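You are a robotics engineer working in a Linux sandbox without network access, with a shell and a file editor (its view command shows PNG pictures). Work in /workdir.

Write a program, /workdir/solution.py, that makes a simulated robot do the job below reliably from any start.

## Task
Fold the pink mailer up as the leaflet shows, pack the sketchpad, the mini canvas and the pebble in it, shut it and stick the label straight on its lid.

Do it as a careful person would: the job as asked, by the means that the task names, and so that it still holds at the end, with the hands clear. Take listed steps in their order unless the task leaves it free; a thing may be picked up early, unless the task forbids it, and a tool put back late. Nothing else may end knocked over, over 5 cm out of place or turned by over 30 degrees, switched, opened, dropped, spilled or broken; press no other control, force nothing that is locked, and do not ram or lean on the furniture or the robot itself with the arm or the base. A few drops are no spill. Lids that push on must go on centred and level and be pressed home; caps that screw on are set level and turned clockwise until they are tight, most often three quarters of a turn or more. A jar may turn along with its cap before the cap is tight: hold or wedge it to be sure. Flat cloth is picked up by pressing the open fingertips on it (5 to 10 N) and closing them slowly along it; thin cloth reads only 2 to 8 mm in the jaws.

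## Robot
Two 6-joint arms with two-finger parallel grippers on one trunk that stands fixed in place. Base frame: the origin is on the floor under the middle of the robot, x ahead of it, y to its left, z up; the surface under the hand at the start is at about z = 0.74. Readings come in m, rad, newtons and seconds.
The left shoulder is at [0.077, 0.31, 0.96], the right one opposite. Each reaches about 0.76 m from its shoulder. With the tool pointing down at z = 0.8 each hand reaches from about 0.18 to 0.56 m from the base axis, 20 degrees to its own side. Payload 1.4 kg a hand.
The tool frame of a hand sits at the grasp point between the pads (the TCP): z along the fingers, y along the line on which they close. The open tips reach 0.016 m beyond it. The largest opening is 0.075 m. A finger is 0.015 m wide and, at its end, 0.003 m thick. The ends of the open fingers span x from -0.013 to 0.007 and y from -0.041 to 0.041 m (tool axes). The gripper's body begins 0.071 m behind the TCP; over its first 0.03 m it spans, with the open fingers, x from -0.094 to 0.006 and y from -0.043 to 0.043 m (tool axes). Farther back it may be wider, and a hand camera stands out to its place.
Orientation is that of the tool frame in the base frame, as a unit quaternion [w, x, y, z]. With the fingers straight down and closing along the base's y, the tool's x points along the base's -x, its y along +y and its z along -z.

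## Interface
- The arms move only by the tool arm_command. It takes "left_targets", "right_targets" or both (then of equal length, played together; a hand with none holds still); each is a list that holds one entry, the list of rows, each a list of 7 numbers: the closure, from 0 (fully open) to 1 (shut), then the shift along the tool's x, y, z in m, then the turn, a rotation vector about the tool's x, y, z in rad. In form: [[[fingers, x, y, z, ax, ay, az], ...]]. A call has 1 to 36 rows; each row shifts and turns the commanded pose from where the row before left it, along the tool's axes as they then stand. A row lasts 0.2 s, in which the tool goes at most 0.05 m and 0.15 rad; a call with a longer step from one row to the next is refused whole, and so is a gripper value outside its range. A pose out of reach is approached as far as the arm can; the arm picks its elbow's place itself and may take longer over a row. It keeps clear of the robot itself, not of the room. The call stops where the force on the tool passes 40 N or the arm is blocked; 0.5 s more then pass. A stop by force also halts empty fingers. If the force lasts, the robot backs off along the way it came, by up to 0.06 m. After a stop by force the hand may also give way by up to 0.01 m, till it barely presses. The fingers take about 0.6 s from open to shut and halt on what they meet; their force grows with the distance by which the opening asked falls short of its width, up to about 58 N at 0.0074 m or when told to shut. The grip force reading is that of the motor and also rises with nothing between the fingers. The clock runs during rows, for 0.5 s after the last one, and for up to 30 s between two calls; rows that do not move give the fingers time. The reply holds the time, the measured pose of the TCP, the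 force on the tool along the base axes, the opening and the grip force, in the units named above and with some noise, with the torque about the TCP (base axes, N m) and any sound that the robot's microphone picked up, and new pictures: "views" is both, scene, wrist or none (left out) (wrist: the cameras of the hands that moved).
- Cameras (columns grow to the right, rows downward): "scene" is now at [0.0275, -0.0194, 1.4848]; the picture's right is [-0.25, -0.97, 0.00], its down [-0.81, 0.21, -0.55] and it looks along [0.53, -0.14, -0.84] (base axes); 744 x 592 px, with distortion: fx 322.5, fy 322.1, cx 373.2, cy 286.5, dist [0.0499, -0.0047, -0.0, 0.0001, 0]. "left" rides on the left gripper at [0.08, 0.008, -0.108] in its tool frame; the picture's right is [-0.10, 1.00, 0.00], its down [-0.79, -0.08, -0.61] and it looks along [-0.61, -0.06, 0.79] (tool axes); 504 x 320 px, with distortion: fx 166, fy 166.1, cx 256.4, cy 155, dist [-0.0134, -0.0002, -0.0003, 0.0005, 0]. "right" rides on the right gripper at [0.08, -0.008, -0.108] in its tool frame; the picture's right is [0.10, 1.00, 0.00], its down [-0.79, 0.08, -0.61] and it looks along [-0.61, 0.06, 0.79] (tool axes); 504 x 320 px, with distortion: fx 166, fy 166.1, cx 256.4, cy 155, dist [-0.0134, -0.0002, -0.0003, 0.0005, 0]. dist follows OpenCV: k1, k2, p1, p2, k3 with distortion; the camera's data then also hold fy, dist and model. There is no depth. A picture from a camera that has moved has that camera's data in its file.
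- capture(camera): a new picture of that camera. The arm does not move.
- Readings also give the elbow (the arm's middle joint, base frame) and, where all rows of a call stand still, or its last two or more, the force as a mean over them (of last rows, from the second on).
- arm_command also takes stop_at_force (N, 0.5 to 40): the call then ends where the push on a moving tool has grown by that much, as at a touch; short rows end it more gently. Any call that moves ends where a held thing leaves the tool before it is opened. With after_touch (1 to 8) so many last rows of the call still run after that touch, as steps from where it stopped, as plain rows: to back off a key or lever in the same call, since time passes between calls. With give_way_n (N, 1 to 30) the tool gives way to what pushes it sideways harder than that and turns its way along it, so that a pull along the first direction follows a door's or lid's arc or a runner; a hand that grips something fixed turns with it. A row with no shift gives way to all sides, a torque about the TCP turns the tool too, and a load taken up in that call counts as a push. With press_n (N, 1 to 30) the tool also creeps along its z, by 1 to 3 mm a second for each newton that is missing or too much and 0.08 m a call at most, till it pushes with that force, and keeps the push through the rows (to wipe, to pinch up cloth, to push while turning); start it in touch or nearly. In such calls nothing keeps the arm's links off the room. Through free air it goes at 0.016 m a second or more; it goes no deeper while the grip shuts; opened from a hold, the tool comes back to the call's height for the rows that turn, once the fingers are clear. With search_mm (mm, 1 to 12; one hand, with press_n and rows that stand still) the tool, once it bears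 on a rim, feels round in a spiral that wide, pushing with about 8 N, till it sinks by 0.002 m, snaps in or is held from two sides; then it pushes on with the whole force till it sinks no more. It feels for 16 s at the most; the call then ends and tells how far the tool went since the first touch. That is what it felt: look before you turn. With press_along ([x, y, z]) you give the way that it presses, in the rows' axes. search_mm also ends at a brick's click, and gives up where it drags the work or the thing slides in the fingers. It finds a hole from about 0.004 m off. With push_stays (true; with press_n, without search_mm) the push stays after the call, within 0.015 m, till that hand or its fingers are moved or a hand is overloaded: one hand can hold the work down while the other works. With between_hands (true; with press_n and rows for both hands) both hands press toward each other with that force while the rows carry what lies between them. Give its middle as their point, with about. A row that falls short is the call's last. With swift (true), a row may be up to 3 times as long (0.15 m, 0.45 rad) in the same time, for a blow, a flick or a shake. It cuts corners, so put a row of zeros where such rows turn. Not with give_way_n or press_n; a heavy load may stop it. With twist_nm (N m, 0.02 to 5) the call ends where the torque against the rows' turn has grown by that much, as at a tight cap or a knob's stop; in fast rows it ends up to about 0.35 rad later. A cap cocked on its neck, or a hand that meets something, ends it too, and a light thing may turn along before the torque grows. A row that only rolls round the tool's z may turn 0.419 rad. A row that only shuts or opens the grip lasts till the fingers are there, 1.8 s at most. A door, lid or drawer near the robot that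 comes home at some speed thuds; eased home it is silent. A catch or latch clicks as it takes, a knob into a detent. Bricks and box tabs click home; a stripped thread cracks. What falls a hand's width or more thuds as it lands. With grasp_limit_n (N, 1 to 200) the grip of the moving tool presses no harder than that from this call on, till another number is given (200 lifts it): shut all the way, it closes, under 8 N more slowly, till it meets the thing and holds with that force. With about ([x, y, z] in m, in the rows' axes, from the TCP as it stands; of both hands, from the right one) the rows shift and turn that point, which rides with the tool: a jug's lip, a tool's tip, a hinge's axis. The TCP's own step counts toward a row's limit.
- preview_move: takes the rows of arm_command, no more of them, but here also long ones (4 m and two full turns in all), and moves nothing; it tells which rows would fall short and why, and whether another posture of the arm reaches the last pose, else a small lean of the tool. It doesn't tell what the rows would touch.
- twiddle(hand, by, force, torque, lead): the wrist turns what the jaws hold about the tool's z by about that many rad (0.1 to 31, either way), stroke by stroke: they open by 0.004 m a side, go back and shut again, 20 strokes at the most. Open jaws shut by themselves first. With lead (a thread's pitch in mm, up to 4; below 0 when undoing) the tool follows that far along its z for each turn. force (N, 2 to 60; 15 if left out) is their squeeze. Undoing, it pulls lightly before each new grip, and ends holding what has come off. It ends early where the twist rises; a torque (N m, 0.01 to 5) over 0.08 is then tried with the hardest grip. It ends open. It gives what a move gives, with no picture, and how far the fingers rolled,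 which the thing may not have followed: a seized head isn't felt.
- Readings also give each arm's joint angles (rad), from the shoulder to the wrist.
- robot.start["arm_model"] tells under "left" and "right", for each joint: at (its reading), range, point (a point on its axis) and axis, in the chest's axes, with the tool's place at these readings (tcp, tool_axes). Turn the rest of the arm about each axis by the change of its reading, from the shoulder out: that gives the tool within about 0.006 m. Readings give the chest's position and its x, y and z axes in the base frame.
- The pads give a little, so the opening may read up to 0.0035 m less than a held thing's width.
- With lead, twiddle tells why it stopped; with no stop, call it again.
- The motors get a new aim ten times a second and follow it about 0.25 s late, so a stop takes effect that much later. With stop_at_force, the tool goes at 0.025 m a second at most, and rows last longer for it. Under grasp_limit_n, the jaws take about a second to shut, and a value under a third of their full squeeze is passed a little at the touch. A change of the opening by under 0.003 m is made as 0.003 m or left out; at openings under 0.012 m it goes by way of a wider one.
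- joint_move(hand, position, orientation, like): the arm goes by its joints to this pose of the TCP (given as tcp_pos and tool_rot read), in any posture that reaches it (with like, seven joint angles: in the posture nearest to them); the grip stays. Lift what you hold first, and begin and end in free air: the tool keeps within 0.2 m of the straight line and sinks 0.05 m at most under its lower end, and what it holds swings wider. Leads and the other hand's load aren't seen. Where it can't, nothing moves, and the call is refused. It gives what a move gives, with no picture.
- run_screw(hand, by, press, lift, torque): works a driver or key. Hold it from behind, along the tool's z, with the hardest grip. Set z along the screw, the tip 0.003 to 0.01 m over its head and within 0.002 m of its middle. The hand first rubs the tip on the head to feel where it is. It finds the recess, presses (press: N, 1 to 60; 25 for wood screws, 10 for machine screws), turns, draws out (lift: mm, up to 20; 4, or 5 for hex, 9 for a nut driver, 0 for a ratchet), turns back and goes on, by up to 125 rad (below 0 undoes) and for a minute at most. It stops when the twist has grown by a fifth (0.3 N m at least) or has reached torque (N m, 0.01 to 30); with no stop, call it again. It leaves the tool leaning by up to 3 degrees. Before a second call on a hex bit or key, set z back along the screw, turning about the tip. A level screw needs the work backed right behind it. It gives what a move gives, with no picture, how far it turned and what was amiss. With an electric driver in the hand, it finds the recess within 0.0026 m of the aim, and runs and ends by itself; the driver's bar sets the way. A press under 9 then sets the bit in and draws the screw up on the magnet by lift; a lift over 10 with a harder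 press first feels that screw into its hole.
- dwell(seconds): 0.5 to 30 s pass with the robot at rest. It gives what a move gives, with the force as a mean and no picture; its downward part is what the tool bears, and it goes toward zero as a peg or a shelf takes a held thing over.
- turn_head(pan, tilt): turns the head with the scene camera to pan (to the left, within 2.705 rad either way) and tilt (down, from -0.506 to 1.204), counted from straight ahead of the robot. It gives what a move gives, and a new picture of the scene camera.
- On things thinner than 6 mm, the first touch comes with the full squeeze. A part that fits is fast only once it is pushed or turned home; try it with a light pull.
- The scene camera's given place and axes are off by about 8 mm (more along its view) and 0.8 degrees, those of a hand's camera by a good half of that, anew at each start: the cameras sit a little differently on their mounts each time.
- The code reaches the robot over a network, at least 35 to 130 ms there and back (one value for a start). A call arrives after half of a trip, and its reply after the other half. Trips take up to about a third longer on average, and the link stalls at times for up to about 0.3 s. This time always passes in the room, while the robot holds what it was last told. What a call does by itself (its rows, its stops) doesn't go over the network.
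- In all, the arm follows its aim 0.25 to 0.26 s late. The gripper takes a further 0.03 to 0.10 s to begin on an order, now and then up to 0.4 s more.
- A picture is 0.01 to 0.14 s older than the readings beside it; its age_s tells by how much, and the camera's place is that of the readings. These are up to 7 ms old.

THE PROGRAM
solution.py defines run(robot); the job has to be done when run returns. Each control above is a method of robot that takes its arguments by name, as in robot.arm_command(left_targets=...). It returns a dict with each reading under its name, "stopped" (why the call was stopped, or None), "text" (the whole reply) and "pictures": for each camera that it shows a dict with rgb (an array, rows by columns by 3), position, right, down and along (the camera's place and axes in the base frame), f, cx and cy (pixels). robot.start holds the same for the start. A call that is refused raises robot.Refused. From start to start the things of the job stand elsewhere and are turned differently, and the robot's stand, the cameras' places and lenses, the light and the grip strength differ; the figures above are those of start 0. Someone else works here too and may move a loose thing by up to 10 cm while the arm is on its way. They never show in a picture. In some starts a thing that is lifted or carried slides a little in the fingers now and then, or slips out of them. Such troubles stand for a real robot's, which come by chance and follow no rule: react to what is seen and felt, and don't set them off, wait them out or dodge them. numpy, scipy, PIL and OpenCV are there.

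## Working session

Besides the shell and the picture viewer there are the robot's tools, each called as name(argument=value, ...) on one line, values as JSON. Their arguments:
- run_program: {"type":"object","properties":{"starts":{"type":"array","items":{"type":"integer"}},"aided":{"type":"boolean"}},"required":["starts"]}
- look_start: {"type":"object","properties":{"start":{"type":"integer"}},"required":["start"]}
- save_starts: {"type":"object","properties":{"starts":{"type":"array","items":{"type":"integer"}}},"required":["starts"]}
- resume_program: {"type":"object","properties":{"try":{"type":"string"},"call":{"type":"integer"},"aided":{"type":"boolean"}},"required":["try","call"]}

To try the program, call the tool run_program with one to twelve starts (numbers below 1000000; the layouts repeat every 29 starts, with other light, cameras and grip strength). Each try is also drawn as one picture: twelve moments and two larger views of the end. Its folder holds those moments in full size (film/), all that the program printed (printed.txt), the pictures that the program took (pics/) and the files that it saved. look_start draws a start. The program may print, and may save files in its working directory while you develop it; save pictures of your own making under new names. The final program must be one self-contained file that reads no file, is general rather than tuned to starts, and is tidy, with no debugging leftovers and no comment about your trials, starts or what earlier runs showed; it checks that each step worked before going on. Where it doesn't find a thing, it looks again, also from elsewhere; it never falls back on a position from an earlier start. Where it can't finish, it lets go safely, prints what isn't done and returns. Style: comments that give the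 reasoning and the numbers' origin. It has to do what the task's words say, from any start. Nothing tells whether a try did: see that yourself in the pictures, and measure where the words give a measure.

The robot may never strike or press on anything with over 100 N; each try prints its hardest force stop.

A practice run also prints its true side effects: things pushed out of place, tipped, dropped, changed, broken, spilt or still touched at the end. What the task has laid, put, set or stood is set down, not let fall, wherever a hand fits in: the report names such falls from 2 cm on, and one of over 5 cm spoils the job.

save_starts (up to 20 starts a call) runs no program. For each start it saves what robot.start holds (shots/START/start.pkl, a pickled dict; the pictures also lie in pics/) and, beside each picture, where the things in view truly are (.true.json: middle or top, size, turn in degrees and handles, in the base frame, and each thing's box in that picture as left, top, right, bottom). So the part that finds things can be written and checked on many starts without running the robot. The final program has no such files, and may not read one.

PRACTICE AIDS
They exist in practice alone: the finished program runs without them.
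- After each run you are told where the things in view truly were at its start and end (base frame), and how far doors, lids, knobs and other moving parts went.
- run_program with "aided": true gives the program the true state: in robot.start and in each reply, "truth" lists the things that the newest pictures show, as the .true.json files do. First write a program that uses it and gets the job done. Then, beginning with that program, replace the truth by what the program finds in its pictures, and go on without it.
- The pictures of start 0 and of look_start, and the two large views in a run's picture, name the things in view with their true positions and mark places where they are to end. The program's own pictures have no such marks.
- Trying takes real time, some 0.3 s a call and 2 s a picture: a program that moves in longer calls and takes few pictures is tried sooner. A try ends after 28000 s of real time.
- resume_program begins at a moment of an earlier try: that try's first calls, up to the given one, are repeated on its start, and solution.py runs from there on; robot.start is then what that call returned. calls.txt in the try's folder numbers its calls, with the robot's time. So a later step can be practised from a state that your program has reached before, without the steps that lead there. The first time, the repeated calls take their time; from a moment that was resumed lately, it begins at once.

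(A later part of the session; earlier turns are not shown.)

```bash
cd /workdir && cat src/place.py src/pack.py
```

```text
# ------------------------------------------------------------------------------------- holding and moving the mailer

PITCHES = (0, -8, 8, -16, 16, -24, -32)      # a hand's lean towards the lid, the likelier ones first


def withdraw(G, arm, gap, back):
    """Takes the push off, opens the jaws to that gap and draws the hand back along its fingers."""
    tcp = arm.aim.tcp
    G.move(arm, way_to(tcp, arm.aim.grip), way_to(tcp, gap), way_to(tcp @ pose(p=-back * UP), gap), squeeze=HARD)


def press(G, arm, force):
    G.move(arm, Way(arm.aim.tip, arm.aim.at, arm.aim.grip, downward(force)))


def on_wall(t, wall, y, z):
    """Y and Z of an ear's point that is y from its wall and z up it, when that wall is raised by so many degrees."""
    return t * (.059 + z * cos(wall) - y * sin(wall)), CARD / 2 + z * sin(wall) + y * cos(wall)


def on_ear(box, s, t, wall, pitch, up=0, opened=False, **pace):
    """The waypoint for a grip on an ear's middle. Open jaws straddle the ear where it leans at rest."""
    Y, Z = on_wall(t, wall, .036, .036)
    X = .0905 + opened * cos(box.angle[ear(t, s)]) * np.interp(wall, (0, 90), (.046, .034))
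    return way(box.frame, [s * X, Y + up * sin(pitch), Z + up * cos(pitch)], FRONT, (0, pitch),
               gap=opened * np.interp(wall, (0, 90), (.05, .032)), **pace)


def confirm_grip(G, arm, what, least=.0006, most=.005):
    if not G.rehearsing and not least < arm.opening < most and not FAKE:
        raise Trouble(what + ' is not in the jaws')


def at_side(box, s, Y, pitch):
    """Makes waypoints for work on a side wall.

    The fingertips are at p and q, each given as (inwards from the wall's crease, up); the push slopes down from inwards.
    """
    def W(p, q, force=0, slope=90, **pace):
        a, b = ([s * (.0931 - inwards), Y, Z] for inwards, Z in (p, q))
        return pair(box.frame, a, b, FRONT, (0, pitch), push=force * np.array([-s * cos(slope), 0, -sin(slope)]), **pace)
    return W


def card_gap(G, frame):
    return min(.05, cKDTree(G.desk.points).query(G.box.points(frame), distance_upper_bound=.05)[0].min())


def weigh_place(G, frame, relief=0):
    """Rehearses the mailer itself at a place: clear of other things, and with no more than a corner of its base off the table."""
    G.need(card_gap(G, frame), .004 - relief / 8, .025 - relief, 'the card meets things')
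    G.need(min(map(G.desk.margin, apply(frame, spread_over(OUTLINES[0], 1)))), -.03, .015, "the table's edge")


def slide(G, arm, place):
    """Slides the mailer, which the hand holds, to a new place. The pads hold it rigidly, so it follows the hand."""
    hand, goal = inv(G.box.frame) @ arm.aim.tip, on_table(*place)
    count = steps(arm.aim.tip, goal @ hand, .04, .2)
    tips = [between(arm.aim.tip, goal @ hand, (k + 1) / count) for k in range(count)]
    if G.rehearsing:
        # Card that lies near other things can't be farther from them as it sets out.
        relief = np.clip(.025 - card_gap(G, G.box.frame), 0, .02)
        for k, tip in enumerate(tips):
            G.box.place = place_of(tip @ inv(hand))
            weigh_place(G, G.box.frame, relief * (1 - (k + 1) / count))
            G.move(arm, Way(tip, arm.aim.at, arm.aim.grip))
    else:
        press(G, arm, 0)
        before = inv(arm.tcp) @ G.box.frame
        G.move(arm, Way(tips[-1], arm.aim.at, arm.aim.grip, speed=.09, turn=.35))
        G.box.place = place_of(arm.tcp @ before)
        G.doubt[30:, 30:] += np.diag([.004, .004, 2]) ** 2
    G.box.place[2] = place[2] + wrap(G.box.place[2] - place[2])


def drag(G, arm, s, t, pitch, place):
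    """Moves the blank by an ear that stands."""
    box, loose = G.box, {ear(t, s): 6, WALL[t]: 3}

    def W(*height_and_jaws, **pace):
        return on_ear(box, s, t, box.angle[WALL[t]] - t * box.angle['base'], pitch, *height_and_jaws, **pace)

    G.jump(arm, W(.06, True, wait=1))
    look(G, arm, .006, loose)
    G.move(arm, W(.03, True), W(0, True, speed=.08), W(wait=1))
    confirm_grip(G, arm, 'the ear')
    slide(G, arm, place)
    G.move(arm, W(0, True), W(.06, True, wait=1))
    look(G, arm, .006, loose)


def on_side(box, s, pitch, Z, gap, **pace):
    """The waypoint astride a rolled side wall, near its front, out of the lid's way."""
    return at_side(box, s, -.022, pitch)([.0034 + gap / 2, Z], [.0034 - gap / 2, Z], share=.5, **pace)


def side_release(G, arm, s, pitch):
    W = functools.partial(on_side, G.box, s, pitch)
    return lambda: G.move(arm, W(.04, SIDE_WALL, grip=0), W(.04, .03), W(.12, .035))


def hold_side(G, arm, s, pitch):
    W = functools.partial(on_side, G.box, s, pitch)
    if arm.hold == (s, pitch):
        return
    G.release(G.other(arm))
    G.jump(arm, W(.11, .045, wait=1))
    look(G, arm, .008, {'lid': 3, ('wing', s): 3})
    card = G.box.points()
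    G.need(hand_gap(W(.04, .02).tcp, .02, card[card[:, 2] > TABLE + .08]), -.003, .006, 'the lid')
    G.move(arm, W(.08, .035), W(.04, .035, speed=.1), W(.04, SIDE_WALL, grip=0, wait=2))
    confirm_grip(G, arm, 'the side wall', .004, .016)
    arm.hold, arm.let_go = (s, pitch), side_release(G, arm, s, pitch)


def carry(G, arm, s, pitch, place):
    hold_side(G, arm, s, pitch)
    slide(G, arm, place)
    G.release(arm)


def remoteness(place, other):
    """How far apart two places of the mailer are; 5 cm count as much as 25 degrees."""
    return length((np.asarray(place) - other) / (.05, .05, 25))


def transfer(G, goal):
    """Brings the mailer to a place, in stages if one grip doesn't reach all the way."""
    for stage_count in range(3):
        here = G.box.place
        if remoteness(here, goal) < (.4 if stage_count else .1):
            return
        sides = [s for s in WALL if rolled(G.box.angle, s)]
        if sides:
            step, grips = carry, [(G.arms[s > 0], s, pitch) for pitch in (-30, -22, -38, -44) for s in sides]
        else:
            step, grips = drag, [(arm, s, t, pitch) for pitch in (-8, -20, 5) for t in (1, -1) for s in (1, -1)
                                 for arm in G.arms[::-1] if G.box.angle[ear(t, s)] > 55 and (t > 0 or G.box.angle['base'] < 5)]
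        stages = [here + np.multiply(share, goal - here) for share in (1, (1, 1, .4), (.4, .4, 1), .5, (1, 0, .5), (0, 1, .5))]
        G.do(step, [(*grip, stage) for stage in stages for grip in grips],
             [2 * (stage is not stages[0]) + .3 * remoteness(stage, goal) + .7 * k / len(grips)
              for stage in stages for k in range(len(grips))])
    G.need(1 - remoteness(G.box.place, goal), 0, .5, 'the mailer can not be brought there')


def places_near(G, wish):
    """Places for the mailer and their costs, which grow with the distance from the wish; staying put saves a move."""
    places = [wish + np.array(d) for d in itertools.product((-.06, -.04, -.02, 0, .02, .04), np.arange(-.24, .07, .03),
                                                            np.arange(-45, 46, 9))]
    return [G.box.place] + places, np.array([.35 * remoteness(G.box.place, wish) - .4]
                                            + [.35 * remoteness(place, wish) for place in places])


def best_place(G, wish, step):
    """The place near the wish at which a step, which takes it as its argument, has most ease."""
    places, costs = places_near(G, wish)
    best, = G.choose(step, [(place,) for place in places], costs)
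    if G.ease_of(step, best) < .3:
        # Where room is scarce, a finer search round that place finds some more.
        shifts = list(itertools.product((0, -.01, .01), (0, -.015, .015), (0, -4.5, 4.5)))[1:]
        best, = G.choose(step, [(best,)] + [(best + shift,) for shift in shifts], [-.2] + [0] * len(shifts))
    return best


def make_room(G, wish, work):
    """Brings the mailer to the place nearest to the wish that gives room for some work."""
    def work_at(G, place):
        G.box.place = place
        work(G)

    def bring_there(G, place):
        if place is not G.box.place:
            weigh_place(G, on_table(*place))
        G.need(G.ease_of(work_at, place, floor=G.floor) - G.slack, 0, 1, G.why)
        transfer(G, place)

    transfer(G, best_place(G, wish, bring_there))


def arrange(G, wish, work):
    make_room(G, wish, work)
    work(G)


def with_holder(G, s, wish, work, pitches=(-35, -42, -28)):
    """The same for work during which the other hand holds the side s; that hand also brings the box there."""
    arm = G.arms[s > 0]

    def hold_there(G, pitch, place):
        hold_side(G, arm, s, pitch)
        if remoteness(place, G.box.place) > .2:
            slide(G, arm, place)
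        press(G, arm, 8)
        work(G)

    def hold_it(G):
        G.do(hold_there, [(pitch, G.box.place) for pitch in pitches])

    places, costs = places_near(G, wish)
    try:
        best = G.choose(hold_there, [(pitch, place) for pitch in pitches for place in places],
                        np.concatenate([costs + .25 * k for k in range(len(pitches))]))
    except Trouble:
        return arrange(G, wish, hold_it)
    hold_there(G, *best)


# ----------------------------------------------------------------------------------------------------------- packing

# Where each thing goes. Two columns leave room for the fingers beside the things, and for the wings and the tuck flap
# along the walls. The farther back a thing lies, the more the hand has to pitch away from the upright lid, and the
# farther before its middle (off) it is gripped.
Berth = collections.namedtuple('Berth', 'X Y pitches off')
BERTHS = {'sketchpad': Berth(-.034, .006, (30, 36), 0), 'mini canvas': Berth(.033, .028, (35,), .008),
          'pebble': Berth(.033, -.023, (17, 25), 0)}
SQUEEZE = 15                     # holds the heaviest of them, and marks none


def at_goods(top, name, pitch, off, up, gap=0, **pace):
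    """The waypoint for a grip across a thing's width, with the fingertips just clear of what it lies on."""
    return way(top, [0, -off, .0035 + .005 * sin(abs(pitch)) - KINDS[name].height + up], FRONT, (0, -pitch), gap=gap, **pace)


def symmetry(name):
    """By how many degrees a thing can be turned and offer the same grip; a round one offers one wherever it is tried."""
    kind = KINDS[name]
    return 20 if kind.round else 90 if kind.width == kind.depth else 180


def in_box(G, name):
    return (abs(apply(inv(G.box.frame), G.desk.things[name][:3, 3])[:2]) < (.085, .058)).all()


def relocate(G, arm, name):
    """Looks for a thing from the hand above it. Returns whether it still lies where it lay: someone may have moved it."""
    if G.rehearsing:
        return True
    if FAKE: return True  #dev
    view, before = take_picture(G, arm)[0], G.desk.things[name]
    # A glare may take two thirds of the contrasts, but from so near nothing else shows a fifth of them.
    top = find(view, name, before, .12, box=None if in_box(G, name) else G.box, least=.25)
    if top is None:
        search(G, name)
        return False
    top[2, 3] = (TABLE + CARD if in_box(G, name) else G.desk.level(top[:3, 3])) + KINDS[name].height
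    top = refine(view, KINDS[name], top)
    turn = wrap(heading_of(top) - heading_of(before), symmetry(name))
    G.desk.note(name, on_table(*top[:2, 3], heading_of(before) + turn) @ pose(p=(top[2, 3] - TABLE) * UP))
    return length(top[:3, 3] - before[:3, 3]) < .025 and abs(turn) < 12


def search(G, name):
    """Looks for a lost thing with the head camera. One that is nowhere on the table may have fallen into the box."""
    for arm in G.arms:
        G.park(arm)
    for towards in (G.desk.board[:2, 3], (.4, 0), G.box.place):
        if find_on_table(G, take_picture(G, None, towards)[0], name):
            return
    x, y, _ = G.box.place
    G.do(overview, [(G.left, x - dx, y + dy, lean) for dy in (.03, .08) for dx in (.03, .06) for lean in (0, 20)])
    top = find(take_picture(G, G.left)[0], name, G.box.frame @ pose(p=(CARD + KINDS[name].height) * UP), .07)
    if top is None:
        raise Trouble(f'the {name} is not to be seen')
    G.desk.note(name, top)


def pick(G, arm, name, turn, pitch, off):
    """Picks a thing up, unless it turns out to have been moved. Returns whether it did."""
    def W(*height_and_jaws, **pace):
        return at_goods(G.desk.things[name] @ pose(spin(turn)), name, pitch, off, *height_and_jaws, **pace)

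    G.jump(arm, W(.06, OPEN, wait=1))
    if not relocate(G, arm, name):
        return False
    G.desk.heed(but=(name, 'board'))
    card = G.box.points()
    G.need(hand_gap(W(0).tcp, OPEN, card[card[:, 2] > TABLE + .008]), .003, .02, 'the mailer')
    G.move(arm, W(.022, OPEN, speed=.08, wait=1))
    # The things are no thicker than the hand's error in height, so the fingertips feel for what they lie on.
    G.move(arm, G.trimmed(arm, W(0, OPEN, speed=.04)), G.trimmed(arm, W(-.003, OPEN, push=downward(2))))
    G.clasp(arm, 0, SQUEEZE)
    if holds_goods(G, arm):
        arm.load, arm.put_back = .045, lambda: set_down(G, arm, W, jump=True)
        G.move(arm, W(.03, speed=.1), W(.11))
    if not holds_goods(G, arm):
        raise Trouble(f'the {name} is not in the jaws')
    return True


def holds_goods(G, arm):
    return G.rehearsing or .04 < arm.opening < .069 or FAKE


def set_down(G, arm, W, jump=False):
    """Lowers what the hand holds till it is borne, and lets go. W makes the waypoints, from their height and the jaws' gap."""
    if jump:
        G.jump(arm, W(.075, wait=1))
    G.move(arm, G.trimmed(arm, W(.03, speed=.07, wait=1)))
    if not G.rehearsing and arm.lag[2] > .012:
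        raise Trouble('the thing has caught on the way down')
    G.move(arm, G.trimmed(arm, W(0, speed=.04)), W(-.003, push=downward(2), wait=1))
    if not holds_goods(G, arm):
        raise Trouble('the thing has slipped from the jaws')
    gap = min(OPEN, (.052 if G.rehearsing or FAKE else arm.opening) + .009)
    G.clasp(arm, gap)
    arm.load = 0
    G.move(arm, W(.03, gap, speed=.08), W(.11, gap))


def stow(G, arm, name, pitch):
    X, Y, _, off = BERTHS[name]

    def W(*height_and_jaws, **pace):
        return at_goods(G.box.frame @ pose(p=[X, Y, CARD + KINDS[name].height]), name, pitch, off, *height_and_jaws, **pace)

    G.jump(arm, W(.095, wait=1))
    sight(G, arm, .002, {'lid': 4})
    G.move(arm, W(.075, wait=1))
    set_down(G, arm, W)
    G.desk.forget(name)
    trace_packed(G, arm, name)  #dev


def pack(G, arm, name, turn, pitch):
    return pick(G, arm, name, turn, pitch, BERTHS[name].off) and stow(G, arm, name, pitch)


def pack_as_it_lies(G, name):
    G.do(pack, [(G.left, name, turn, pitch) for pitch in BERTHS[name].pitches for turn in range(0, 360, symmetry(name))])


def fetch(G, name):
    """Takes a thing that offers no grip fit for its berth in any way that it can, and lays it down where it does."""
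    height, others = KINDS[name].height, [cloud for key, cloud in G.desk.clouds.items() if key not in (name, 'board')]
    tree = cKDTree(np.vstack([*others, G.box.points()])[:, :2])
    spots = sorted(itertools.product(np.arange(.34, .58, .03), np.arange(0, .45, .03)), key=lambda spot: math.dist(spot, (.44, .22)))

    def lay_down(G, pitch, x, y, heading):
        top = on_table(x, y, heading) @ pose(p=(G.desk.level((x, y, 0)) - TABLE + height) * UP)
        rim = apply(top, [(*polar(.05, a), 0) for a in range(0, 360, 45)])
        G.need(min(map(G.desk.margin, rim)), 0, .02, "the table's edge")
        G.need(tree.query((x, y))[0] * (len(set(map(G.desk.level, rim))) == 1), .055, .075, 'other things')
        set_down(G, G.left, functools.partial(at_goods, top, name, pitch, 0), jump=True)
        G.desk.note(name, top)
        if G.rehearsing:
            pack_as_it_lies(G, name)

    def bring(G, turn, pitch):
        places = [(pitch, *spot, heading) for spot in spots for heading in (-90, -120, -60)]
        return pick(G, G.left, name, turn, pitch, 0) and G.do(lay_down, places)

    # Jaws that close askew by up to 25 degrees still pass the thing. A hand that leans far reaches far.
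    grips = list(itertools.product(range(0, 360, symmetry(name)), (0, -12, 12, -25, 25), (20, 0, 33, 39, 44, -20, -32)))
    G.do(bring, [(turn + skew, pitch) for turn, skew, pitch in grips], [abs(skew) / 20 + abs(pitch) / 100 for _, skew, pitch in grips])


def room_to_pack(G):
    for name in GOODS:
        G.do(stow, [(G.left, name, pitch) for pitch in BERTHS[name].pitches[:1]])


def pack_goods(G, name):
    if not G.ease_of(room_to_pack, floor=.3):
        make_room(G, (.385, -.11, -125), room_to_pack)
    if G.ease_of(pack_as_it_lies, name, floor=.15):
        pack_as_it_lies(G, name)
    elif in_box(G, name):
        print(f'the {name} has fallen into the mailer, where the fingers have no room to take it again')
        G.desk.forget(name)
    else:
        fetch(G, name)
```

```bash
cd /workdir && cat src/shut.py; cat an12.py; cat tr.sh
```

```text
# ------------------------------------------------------------------------------------------------------------ the lid
#
# The lid stands upright on the back wall at an angle of 0, and is shut at 90.

LID_LENGTH = .1151


def on_lid(lid, along, depth=0):
    """Y and Z of the point so far along the lid from its crease and so deep on its inner side."""
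    return np.array([.059, .064]) + polar(along, 90 + lid) - polar(depth, lid)


def on_tuck(lid, tuck, r, off=0):
    """The same for the point r along the tuck flap and off its outer face."""
    return on_lid(lid, LID_LENGTH + r * cos(tuck) + off * sin(tuck), r * sin(tuck) - off * cos(tuck))


def glance(G, arm, s, loose):
    """Looks at the box from beside its lid."""
    def from_there(G, lean, Y):
        G.jump(arm, way(G.box.frame, [s * .17, Y, .15], FRONT, (s * lean, 0), gap=.05, wait=1))

    G.do(from_there, [(lean, Y) for Y in (.04, 0) for lean in (45, 30)])
    look(G, arm, .004, loose)


def fold_tuck(G, arm, s, slant, last):
    """Grips the tuck flap from its end and rolls it over; it then rests at about 44 degrees."""
    def W(lid, tuck, gap=0, back=0, **pace):
        flap = G.box.frame @ pose(rot([math.radians(lid + tuck), 0, 0]), [s * .056, *on_tuck(lid, tuck, .02)])
        return Way(flap @ pose(axes([-s * cos(slant), 0, -sin(slant)], -UP)), TIP + back * UP, gap, **pace)

    glance(G, arm, s, {'lid': 3, 'tuck': 3, ('wing', s): 4})
    lid, tuck, rest = G.box.angle['lid'], G.box.angle['tuck'], 44
    G.jump(arm, W(lid, tuck, .05, .1))
    G.move(arm, W(lid, tuck, .045, .04, wait=1))
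    G.move(arm, G.trimmed(arm, W(lid, tuck, .045, speed=.1)))
    G.clasp(arm, 0)
    confirm_grip(G, arm, 'the tuck flap')
    G.box.expect({'lid': 4, 'tuck': 6}, {'tuck': rest})
    G.move(arm, *[W(lid - 6 * u, tuck + (last - tuck) * u, turn=.55) for u in np.linspace(0, 1, 7)[1:]])
    G.say('tuck', arm)  #dev
    confirm_grip(G, arm, 'the tuck flap', most=.008)
    G.move(arm, W(lid, (rest + last) / 2), W(lid, rest + 12), W(lid, rest + 12, .035), W(lid, rest + 12, .035, .1))
    G.box.bend({'tuck': rest})
    G.box.expect({})


def fold_wing(G, arm, s, lean, twist):
    """Sweeps a wing in with one finger and pinches it against the lid with the other one behind that.

    A wing has to rest at 88 to 95 degrees: with less it lands on the side wall, with more it is in the tuck flap's way.
    Only a bend to about 168 degrees leaves that much, and the jaws' gap sets this bend whatever the arm's error.
    """
    # A finger only passes under the tuck flap if its upper edge, straight or sloping, rises at no more than 50 degrees.
    box, name, camera = G.box, ('wing', s), s if lean > 60 else -s

    def V(X, depth, gap, along=.064, lid=0, push=(0, 0, 0), **pace):
        # X and depth are those of the front finger's pad.
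        w = way(box.frame @ pose(spin(s * twist), [s * X, *on_lid(box.angle['lid'] + lid, along, depth)]), (0, 0, 0), (camera, 0, 0),
                (s * lean, 0), FRONT, gap, **pace)
        w.push = box.frame[:3, :3] @ np.asarray(push, float)
        return w

    def W(wing, off=.005, r=.04, force=0, up=0, **pace):
        return V(.082 + r * cos(wing) + off * sin(wing), r * sin(wing) - off * cos(wing), .062, np.interp(wing, (40, 100), (.054, .064)) + up,
                 push=force * np.array([-s * sin(wing), -cos(wing), 0]), **pace)

    G.jump(arm, W(box.angle[name], .015, .085, up=.045, wait=1))
    look(G, arm, loose={'lid': 3, name: 5})
    start = box.angle[name]
    # An unbroken crease takes up to 5.5 N and pushes the lid along before it gives. A wing that is nearly there is pinched harder.
    fresh, tight = start < 15, np.interp(start, (70, 86), (.014, .011))
    sweep = [W(a, force=np.interp(a, (0, 24, 50, 100), (2, 5.5, 4, 3.5) if fresh else (1, 2, 3, 3.5)),
               lid=fresh * np.interp(a, (0, 24, 50, 90), (2, 12, 7, 0)), speed=.07) for a in np.linspace(start, 108, 2 + round((108 - start) / 14))]
    box.expect({'lid': 4, name: 7}, {name: 90}, {name: 62}, {name: 30})
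    G.move(arm, W(start, .022, .07, up=.02), W(start, .022, speed=.1), *sweep, V(.066, .042, .046, push=(-3 * s, 0, 0), wait=1),
           V(.048, .037, .038, push=(-6 * s, 0, 0), speed=.06, wait=1), V(.042, tight - .0015, tight, speed=.05, wait=2))
    G.say('pinched', arm)  #dev
    G.move(arm, V(.05, .036, .046, speed=.08), V(.062, .064, OPEN, speed=.1), V(.1, .064, OPEN, .08), V(.14, .064, OPEN, .11, wait=1))
    check(G, arm)


def steady(G, arm, lean, pitch):
    """Presses on a side wall, or else the box would slide under the 2 N that the lid takes.

    The fingertips straddle the wall's outer edge, which finds it from 6 mm off and leaves the wing its way in.
    """
    def W(out, up, force=0, **pace):
        inner = np.array([.004 - out, .0662 + up])
        return at_side(G.box, arm.s, -.012, pitch)(inner, inner - polar(.008, lean), force, **pace)

    G.jump(arm, W(.03, .045, wait=1))
    look(G, arm, .008, {'lid': 4, 'tuck': 4, ('wing', arm.s): 3})
    G.move(arm, W(.002, .012, speed=.1, wait=1))
    G.move(arm, G.trimmed(arm, W(0, .002, speed=.04)), W(0, 0, 15, wait=1))
    G.say('steady', arm)  #dev
    if not G.rehearsing and arm.lag[2] < -.009 and not FAKE:
        raise Trouble('the fingers have slipped off the side wall')
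    arm.let_go = lambda: G.move(arm, W(0, 0), W(.003, .01, speed=.05), W(.04, .05))


def raise_lid(G, arm, X, lean):
    """Pushes a lid that has sprung open again back by the tuck flap's edge; from upright it comes to rest at 20 degrees."""
    lid, tuck = G.box.angle['lid'], G.box.angle['tuck']

    def W(lid, force=0, off=0, up=0, **pace):
        Y, Z = on_tuck(lid, tuck, .0584) + [-.007 - off, up - .014]
        return way(G.box.frame, [X, Y, Z], (arm.s, 0, 0), (arm.s * lean, 5), gap=0, push=(0, force, 0), **pace)

    G.jump(arm, W(lid, 0, .015, .07, wait=1))
    G.box.expect({'lid': 6, 'tuck': 6}, {'lid': 18}, {'lid': 32})
    G.move(arm, W(lid, 0, .015, speed=.1), *[W(a, force, speed=.07) for a, force in zip(np.linspace(lid, -4, 5), (0, 1, 1.6, 2, 2.2))])
    G.say('raised', arm)  #dev
    G.move(arm, W(10, speed=.07), W(22, 0, .01, speed=.07), W(22, 0, .01, .07, wait=1))
    check(G, arm, .006)


def at_lid(G, arm, X, lean):
    """Makes waypoints with one fingertip at p and the other at q (Y and Z), and a push down and towards the back."""
    def W(p, q, share=.5, down=0, back=0, speed=.07, **pace):
        return pair(G.box.frame, [X, *p], [X, *q], (arm.s, 0, 0), (arm.s * lean, 0), share, push=(0, back, -down), speed=speed, **pace)
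    return W


def wedge(W, lid, tuck, r, *push, **pace):
    """The fingertips on the lid and on the tuck flap; r tells how far each is from the crease between the two."""
    return W(on_lid(lid, LID_LENGTH - r[0], -.002), on_tuck(lid, tuck, r[1], .002), .5, *push, turn=.45, **pace)


def over_tuck(W, lid, tuck, r, down=0, back=0, up=0, **pace):
    """One fingertip on the tuck flap, and the other one level with it behind the lid."""
    q = on_tuck(lid, tuck, r[1], .002) + [0, up]
    return W(q + [min(OPEN, r[1] + .024), 0], q, .8, down, back, **pace)


def enter_wedge(G, arm, W, r, give, back):
    """Presses the tuck flap down with one fingertip and brings the other one behind the lid.

    On the way the lid leans forward by `give` degrees. The fingertip follows that, or it would slide towards the crease.
    """
    box, force = G.box, .085 / r[1]
    G.jump(arm, over_tuck(W, box.angle['lid'], box.angle['tuck'], r, up=.055, speed=.2, wait=1))
    look(G, arm, .006, {'lid': 4, 'tuck': 6, ('wing', -1): 2, ('wing', 1): 2})
    lid, rest = box.angle['lid'], min(box.angle['tuck'], 70)
    G.move(arm, over_tuck(W, lid, rest, r, up=.02),
           *[over_tuck(W, lid + more * give, tuck, r, share * force, share * back)
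             for more, tuck, share in ((0, rest, 0), (.8, rest + 14, .35), (1, 90, .7), (.8, 104, .9))],
           wedge(W, lid + .7 * give, 110, r, force, back, wait=1))
    box.bend({'lid': lid + give, 'tuck': 105})


def depth_of_wedge(G, arm, usual):
    """How far from the crease the fingertips are on the V, by their gap and by the V's angle in a picture."""
    box = G.box
    if G.rehearsing or FAKE:
        return usual, usual
    sight(G, arm, .005, {'lid': 6, 'tuck': 8}, [{}, {'tuck': 90}, {'tuck': 125}, {'tuck': 70, 'lid': box.angle['lid'] + 10}])
    if box.angle['tuck'] < 85:
        raise Trouble('the tuck flap has slipped from the jaws')
    return np.full(2, np.clip((arm.opening - CARD) / 2 / cos(box.angle['tuck'] / 2), .02, .044))


def break_lid(G, arm, X, lean):
    """Breaks the lid's crease, which gives with a jerk at 23 degrees. Pressed down by a narrow V, the box doesn't slide."""
    W, r = at_lid(G, arm, X, lean), (.019, .028)
    G.box.expect({'lid': 6, 'tuck': 8}, {'lid': 15, 'tuck': 56}, {'lid': 0, 'tuck': 56}, {'lid': 28, 'tuck': 56})
    enter_wedge(G, arm, W, r, 6, .75)
    G.say('entry', arm)  #dev
    G.move(arm, wedge(W, 14, 112, r, 5, 0), wedge(W, 22, 112, r, 5, -.8), wedge(W, 28, 112, r, 3, 0))
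    G.say('broken', arm)  #dev
    G.move(arm, wedge(W, 16, 108, r, 1.5, .5), over_tuck(W, 16, 85, r), over_tuck(W, 16, 55, r), over_tuck(W, 16, 55, r, up=.055, wait=1))
    check(G, arm, .006)


def shut_lid(G, arm, X, lean):
    """One fingertip behind the lid and one on the tuck flap squeeze the two into a V and swing that down.

    With the lid at 60 degrees, the flap's end passes inside the front wall if it is bent by 106 degrees or more. It then
    springs against that wall and so keeps the lid shut, unless it has been bent much farther. The V creeps out of the jaws
    and pushes the box along, so pictures keep its angle right.
    """
    box, W = G.box, at_lid(G, arm, X, lean)
    # The V stays in the jaws under a push towards the lid's crease, of which a box that isn't steadied bears only a little.
    back, most, bend, depth, give = (2, 3.5, 116, .041, 12) if G.other(arm).let_go else (.5, .5, 118, .044, 15)

    def firmer(back):
        # The V drags the hand forward, by 7 mm for each newton that the push falls short.
        return back if G.rehearsing else np.clip(back - 140 * arm.lag @ box.frame[:3, 1], .5, most)

    def on_top(lid, slope=8, gap=.06, force=0, off=0, speed=.05, **pace):
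        p = on_lid(lid, LID_LENGTH - r[0], -.002 - off)
        return W(p, p - polar(gap, slope), 0, force, speed=speed, **pace)

    box.expect({'lid': 5, 'tuck': 8}, dict.fromkeys(('lid', 'tuck', ('wing', -1), ('wing', 1)), 90),
               *[{'lid': lid, 'tuck': tuck} for lid in (49, 25, 10) for tuck in (45, 68)])
    enter_wedge(G, arm, W, (depth, depth), give, .9 * back)
    for usual, lid in (.038, 40), (.033, 53):
        r, back = depth_of_wedge(G, arm, usual), firmer(back)
        lid = max(lid, box.angle['lid'])
        G.move(arm, wedge(W, box.angle['lid'] - 1, bend, r, 2, back), wedge(W, lid, bend, r, 1.8, .9 * back))
        box.bend({'lid': lid + 2, 'tuck': 112})
    r = depth_of_wedge(G, arm, .03)
    if box.angle['tuck'] < 100:
        raise Trouble('the tuck flap would land outside')
    G.move(arm, wedge(W, 55, bend, r, 1.8, .8 * back), wedge(W, 64, bend, r, 1.5, .6 * back), wedge(W, 69, 110, r, 1.5))
    G.say('in', arm)  #dev
    G.release(G.other(arm))
    G.move(arm, on_top(74, 25, .05, 1.5), on_top(79, 12, force=2), on_top(90, force=4, speed=.04), on_top(90, force=14, wait=2),
           on_top(90, off=.003), on_top(90, off=.03), on_top(90, off=.12, speed=.2, wait=1))
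    check(G, arm, .008)


def tuck_in(G):
    G.do(fold_tuck, [(G.left, -1, slant, last) for last in (115, 108) for slant in (0, 10)])


def wing_in(G, s):
    G.do(fold_wing, [(G.arms[s > 0], s, 40, twist) for twist in (12, 16, 8, 20, 4)] + [(G.arms[s > 0], s, 82, twist) for twist in (12, 6)])


def shut_with(G, arm, hold):
    """One hand shuts the lid, while the other one steadies the box if there is room for that."""
    postures = [(arm, arm.s * X, lean) for X in (0, .025) for lean in (25, 33, 15)]
    if hold:
        steady(G, G.other(arm), *hold)
    if G.box.angle['lid'] < 4:
        G.do(break_lid, postures)
    if hold and G.box.angle['lid'] > 23:
        G.do(raise_lid, postures)
    G.do(shut_lid, postures)


def shut_box(G):
    holds = [(38, -20), (38, -5), (48, -20), (32, -32), None]
    options = [(arm, hold) for hold in holds for arm in G.arms[::-1]]
    G.do(shut_with, options, [k / 20 + 1.5 * (hold is None) for k, (_, hold) in enumerate(options)])
from lab import *
for r in sorted(glob.glob('runs/%s_start*'%sys.argv[1]),key=lambda s:int(s.split('start')[1])):
    o=[]
    for side in ('left','right'):
        h=history(r,side+' wall top').split(); o.append(' '.join(h[-4:]))
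    L=open(r+'/log.txt').read().split('\n'); k=[i for i,l in enumerate(L) if re.match(r'^shut [A-Z ]',l)]
    pr=[]
    for i in k:
        c=[l for l in L[i:i+14] if l.startswith(' .') and re.search(r' (7[6-9]|8\d|9[0-3])\] e',l)]
        pr.append(';'.join(re.sub(r' e (\[.*?\]).*',r'\1',l[1:]) for l in c[1:3]))
    print(r[-2:],'L',o[0],'| R',o[1],'|',' / '.join(pr))
#!/bin/bash
# tr.sh RUN: the troubles of each start of a run
for r in $(ls -d /workdir/runs/$1_start* | sort -V); do echo "--- ${r##*_}: $(awk '/^ \./{n=substr($1,2)+0} /^(look|find|>|==| \.|flat|stroke|bend|one|two|shut [A-Za-z=0-9 ]*dm|packed|label flat|ROUTE)/{ if($0~/BAD/) printf "BAD@%d; ",n; if($0~/^ROUTE/) printf "R%s@%d; ",$4,n; if($0~/SLACK/) printf "S(%s)@%d; ",$2,n; next} / dm\[/{next} {printf "%d %s; ",n,substr($0,1,'${W:-90}')}' $r/log.txt)"; done
```

```bash
cd /workdir && cat src/desk.py
```

```text
# ---------------------------------------------------------------------------------------------- the table's top

BOARD = .006                     # the grey board under the feeder and the three things
LIGHT, WARM = (0, 1, 0), (1, -.5, -.5)       # measures: weights for the logs of red, green and blue, whose differences don't depend on the light

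# Each thing's size, and the contrasts that tell it: (measure, zone, zone with less of it, by about how much). The rim is
# the band inside its outline, the ring the band outside, and the heart its middle, where each of them bears a picture.
Kind = collections.namedtuple('Kind', 'width depth height round contrasts')
KINDS = {'sketchpad': Kind(.052, .073, .016, False, [(WARM, 'ring', 'rim', .3), (WARM, 'heart', 'rim', .55)]),
         'mini canvas': Kind(.05, .05, .016, False, [(LIGHT, 'rim', 'ring', .45), (WARM, 'heart', 'rim', .2), (LIGHT, 'rim', 'heart', .2)]),
         'pebble': Kind(.052, .052, .012, True, [(LIGHT, 'ring', 'rim', .2), (WARM, 'heart', 'ring', .2), (LIGHT, 'heart', 'rim', .04),
                                                 (WARM, 'rim', 'ring', .04)]),
         'label': Kind(.06, .085, 0, False, [(LIGHT, 'rim', 'ring', .5), (LIGHT, 'heart', 'ring', .5)])}
GOODS = ('sketchpad', 'mini canvas', 'pebble')
LABEL_HEIGHT = .081              # on its feeder


def block(width, depth, low, high, centre=(0, 0), step=.012):
    """Points on an upright block's top and sides."""
    outline = rectangle(width, depth) + centre
    sides = [np.c_[around(outline, step), np.full(len(around(outline, step)), z)] for z in np.arange(low, high, 2 * step)]
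    return np.vstack([spread_over(outline, step) + high * UP, *sides])


# In the label's frame, whose Y points into the feeder: the feeder's body and the lip over which the label stands out.
FEEDER = np.vstack([block(.12, .11, -.075, -.002, (0, .045)), block(.1, .009, -.004, -.002, (0, -.014))])


class Desk:
    """The table's outline, and what stands on it besides the mailer, as clouds of points to keep clear of."""

    def __init__(self):
        self.outline, self.board, self.things, self.clouds, self.points = None, None, {}, {}, np.zeros((0, 3))

    def heed(self, but=()):
        self.points = np.vstack([np.zeros((0, 3))] + [cloud for name, cloud in self.clouds.items() if name not in but])

    def put(self, name, cloud):
        self.clouds = {**self.clouds, name: np.reshape(cloud, (-1, 3))}
        self.heed()

    def note(self, name, top):
        """Takes in the pose of a thing's top."""
        kind = KINDS[name]
        self.things = {**self.things, name: top}
        if name == 'label':
            self.put('feeder', apply(top, FEEDER))
        self.put(name, apply(top, block(kind.width, kind.depth, -kind.height, 0, step=.008)))

    def forget(self, name):
        self.things = {key: top for key, top in self.things.items() if key != name}
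        self.put(name, [])

    def margin(self, point):
        """How far a point lies within the table's outline."""
        return cv2.pointPolygonTest(self.outline, (float(point[0]), float(point[1])), True)

    def level(self, point):
        on_board = self.board is None or (abs(apply(inv(self.board), point)[:2]) < (.08, .18)).all()
        return TABLE + BOARD * on_board


def zones(kind, turn, cell=.003, band=.007):
    """For each of eight sectors of a thing that is turned by so many degrees, kernels that take the mean over each zone."""
    grid = square_grid(math.hypot(kind.width, kind.depth) / 2 + 2 * band, cell) @ spin(turn)[:2, :2]
    radius, (x, y) = np.linalg.norm(grid, axis=2), np.moveaxis(grid, 2, 0)
    depth = kind.width / 2 - radius if kind.round else np.minimum(kind.width / 2 - abs(x), kind.depth / 2 - abs(y))
    masks = {'rim': band / 2 - abs(depth - band / 2), 'ring': band / 2 - abs(depth + band / 2), 'heart': .017 - radius}
    for middle in range(0, 360, 45):
        sector = np.clip(2 - abs(wrap(np.degrees(np.arctan2(y, x)) - middle)) / 15, 0, 1)
        weights = {zone: np.float32(np.clip(mask / cell + .5, 0, 1) * sector) for zone, mask in masks.items()}
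        yield {zone: weight / weight.sum() for zone, weight in weights.items()}


def silhouette(view, box):
    """Where the mailer shows in a picture."""
    mask = np.zeros(view.grey.shape, np.uint8)
    for T, outline in zip(inv(view.pose) @ box.frame @ panel_poses(box.angle.values()), OUTLINES):
        cv2.fillPoly(mask, [view.pixels(around(outline, .02) @ T[:3, :2].T + T[:3, 3]).astype(np.int32)], 1)
    return mask


def match(view, kind, frame, reach, turn, box):
    """The pose in the frame's XY plane, within that reach and turn of the frame, where a thing's contrasts are strongest.

    Also returns the weakest of them there, as a share of its usual size. Each counts as in the third and fourth weakest
    sectors, so a glare or a finger may spoil one side, while edges and corners of other things show in too few.
    """
    grid, uv = view.chart(frame, reach + .07, .003)
    logs = np.log(view.sample(view.rgb, uv) + 10)
    allowed = (np.linalg.norm(grid, axis=2) <= reach) & view.holds(uv)
    if box is not None:
        allowed &= view.sample(silhouette(view, box), uv) == 0
    best = -np.inf, frame, 0
    for angle in [0] if kind.round else np.arange(-turn, turn + 1, 7.5):
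        kernels = list(zones(kind, angle))
        shares = np.array([np.sort([cv2.filter2D(logs @ np.float32(measure), -1, kernel[more] - kernel[less]) for kernel in kernels],
                                   axis=0)[2:4].mean(axis=0) / usual for measure, more, less, usual in kind.contrasts])
        score = np.where(allowed, shares.min(axis=0) + .3 * shares[0], -np.inf)
        at = np.unravel_index(score.argmax(), score.shape)
        if score[at] > best[0]:
            best = score[at], frame @ pose(spin(angle), [*grid[at], 0]), shares.min(axis=0)[at]
    return best[1:]


def refine(view, kind, top, rise=1e-6, tilt=1e-6):
    """Lays the outline of a thing's top on its edges. Its known size also tells its height and tilt, within those spreads."""
    outline = [polar(kind.width / 2, a) for a in range(0, 360, 10)] if kind.round else rectangle(kind.width, kind.depth)
    corners = np.pad(around(np.array(outline), .003), ((0, 0), (0, 1)))
    along = np.roll(corners, -1, axis=0) - corners
    place = corners + along / 2
    # Where a side of the thing shows, the edge of its top is no border against what lies around.
    keep = (cross(along.T, UP).T * (apply(inv(top), view.pose[:3, 3]) - place)).sum(axis=1) * kind.height <= 0
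    place, along = place[keep], along[keep]

    def image(change, step=0):
        return view.pixels(apply(inv(view.pose) @ top @ nudge(change), place + step))

    measure, more, *_ = kind.contrasts[0]
    picture, still = view.rgb @ np.float32(measure) * (1 if more == 'rim' else -1), np.zeros(6)
    change, _ = snap(view, picture, image, -normals(image(still, along) - image(still)),
                     np.array([.01, .01, rise, tilt, tilt, 1e-6 if kind.round else .15]), (5, 4, 3, 2, 2))
    return top @ nudge(change)


def find(view, name, frame, reach, turn=90, box=None, least=.42, **spreads):
    """The pose of a thing's top near the frame and about in its plane, and not behind the box; None if it isn't there."""
    top, share = match(view, KINDS[name], frame, reach, turn, box)
    top = refine(view, KINDS[name], top, **spreads)
    trace_find(view, name, top, share)  #dev
    return top if share > least else None


def table_chart(view, cell=.005):
    """The grid over all of the table that is within the arms' reach, and where its points show in the picture."""
    middle = np.array([.5, -.1])
    grid, uv = view.chart(pose(p=[*middle, TABLE]), .8, cell)
    return grid + middle, uv


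def shadow(view, angle, frame, cell):
    """The mailer's silhouette as the camera sees it against the table: polygons of points, in cells from its origin."""
    eye = view.pose[:3, 3]
    for T, outline in zip(frame @ panel_poses(angle.values()), OUTLINES):
        P = outline @ T[:3, :2].T + T[:3, 3]
        yield ((eye + (P - eye) * ((TABLE - eye[2]) / (P[:, 2:] - eye[2])) - frame[:3, 3])[:, :2] / cell)


def locate(G, view, turn):
    """Searches the whole table for the mailer, in each of the shapes that it may have and turned by up to so many degrees.

    Returns the guesses at its shape, the likeliest first.
    """
    grid, uv = table_chart(view)
    box, hue, results = G.box, view.sample(view.hue, uv), []
    evidence = (np.where(hue > PINK, 1, np.where(hue < GREEN, -1, -.3)) * view.holds(uv)).astype(np.float32)
    for (k, guess), heading in itertools.product(enumerate(box.guesses), box.place[2] + np.arange(-turn, turn + 1, 4)):
        kernel = np.zeros((129, 129), np.float32)
        for polygon in shadow(view, {**box.angle, **guess}, on_table(*box.place[:2], heading), .005):
            cv2.fillPoly(kernel, [np.round(16 * (polygon + 64)).astype(np.int32)], 1, shift=4)
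        # The card has to fill its silhouette, and also end there. A smaller shape loses by the pink that it leaves out.
        score = cv2.filter2D(evidence, -1, 2 * kernel - cv2.dilate(kernel, np.ones((7, 7))), borderType=cv2.BORDER_CONSTANT)
        at = np.unravel_index(score.argmax(), score.shape)
        results.append((score[at], *grid[at], heading, k))
    results.sort(reverse=True)
    box.place = np.array(results[0][1:4])
    G.doubt[30:, 30:] += np.diag([.015, .015, 4]) ** 2
    return [box.guesses[k] for k in dict.fromkeys(result[4] for result in results)]


def chart_table(G, view):
    """Takes the table's outline from its green, and all else within that outline for something to keep clear of."""
    grid, uv = table_chart(view)
    rgb, hue = view.sample(view.rgb, uv), view.sample(view.hue, uv)
    logs = np.log(rgb + 10)
    tint = logs[..., (0, 2)] - logs[..., 1:2]
    greenish = (hue < GREEN) & (tint[..., 0] < 0) & view.holds(uv)
    green = greenish & (np.linalg.norm(tint - np.median(tint[greenish], axis=0), axis=2) < .17)

    def opened(mask, size):
        return cv2.morphologyEx(mask.astype(np.uint8), cv2.MORPH_OPEN, np.ones((size, size), np.uint8)) > 0

    def grown(mask, size):
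        return cv2.dilate(mask.astype(np.uint8), np.ones((size, size), np.uint8)) > 0

    hull = cv2.convexHull(np.argwhere(opened(green, 5))[:, ::-1].astype(np.int32))[:, 0]
    G.desk.outline = grid[hull[:, 1], hull[:, 0]].astype(np.float32)
    table, card = np.zeros((2, *green.shape), np.uint8)
    cv2.fillConvexPoly(table, hull, 1)
    for polygon in shadow(view, G.box.angle, G.box.frame, .005):
        cv2.fillPoly(card, [np.round(polygon + (G.box.place[:2] - grid[0, 0]) / .005).astype(np.int32)], 1)
    taken = opened(~green & ~grown(card, 7) & ~grown(table == 0, 7), 3)
    # The leaflet is the one large, pale thing, and it stands tall. Cloth and the like lie no higher than 5 cm.
    pale = rgb[..., 0] > 1.45 * np.median(rgb[green][:, 0])
    leaflet = taken & grown(opened(grown(pale & taken, 11), 27), 5) & (grid[..., 0] > G.desk.outline[:, 0].min() + .35)
    board = taken & ~leaflet & (np.linalg.norm(grid - G.desk.board[:2, 3], axis=2) < .32)
    sparse = np.zeros_like(green)
    sparse[::3, ::3] = True
    for name, mask, heights in [('leaflet', leaflet, np.arange(0, .3, .04)), ('board', board, [BOARD]),
                                ('clutter', taken & ~leaflet & ~board, [0, .05])]:
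        # The rim will do for what is tall; the flat board could be overlooked from within.
        cells = mask & (grown(~mask, 7) | board) & sparse & (grid[..., 0] < .8)
        G.desk.put(name, [(*p, TABLE + z) for p in grid[cells] for z in heights])
    trace_chart(G, rgb, grid)  #dev


def find_on_table(G, view, name):
    """Searches the whole table for a thing; the label is told from its mirror image by the goods, which lie before it."""
    height = LABEL_HEIGHT if name == 'label' else BOARD + KINDS[name].height
    near, reach = (G.desk.board[:2, 3], .36) if G.desk.board is not None else ((.48, .08), .45)
    top = find(view, name, pose(p=[*near, TABLE + height]), reach, box=G.box)
    if top is not None and name == 'label':
        if apply(inv(top), np.median([G.desk.things[n][:3, 3] for n in GOODS], axis=0))[1] > 0:
            top = top @ pose(spin(180))
    if top is not None:
        G.desk.note(name, top)
    return top is not None


def overview(G, arm, x, y, lean):
    G.jump(arm, way(pose(p=[x, y, TABLE]), [0, 0, .19], (-1, 0, 0), (0, lean), wait=1))
    sight(G, arm, .001)


def find_mailer(G, turn):
    """Finds the mailer with the head camera, the arms aside; if it doesn't show, the head looks elsewhere."""
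    for arm in G.arms:
        G.park(arm)
    if FAKE: return fake_survey(G)  #dev
    for towards in (G.box.place, (.45, -.35), (.45, .05), (.3, -.15)):
        picture = take_picture(G, None, towards)
        if sight(G, None, .001, G.box.loose, locate(G, picture[0], turn)[:6], picture):
            return
    raise Trouble('the mailer is not to be seen')


def survey(G):
    """Finds the mailer, shows it to both hands, which ties their cameras to the head's, and charts the table."""
    find_mailer(G, 180)
    x, y, _ = G.box.place
    for arm in G.arms:
        G.do(overview, [(arm, x - dx, y - arm.s * dy, lean * -arm.s) for dy in (.05, .15, .25, .35) for dx in (0, .06)
                        for lean in (0, 25)])
    G.park(G.right)
    if FAKE: return  #dev
    for towards in ((.5, -.05), (.45, .2), (.35, 0)):
        view, *_ = take_picture(G, None, towards)
        if all(find_on_table(G, view, name) for name in KINDS):
            G.desk.board = G.desk.things['label'] @ pose(p=[0, -.069, 0])
            return chart_table(G, view)
    raise Trouble('the label and the three things are not all to be seen')
```

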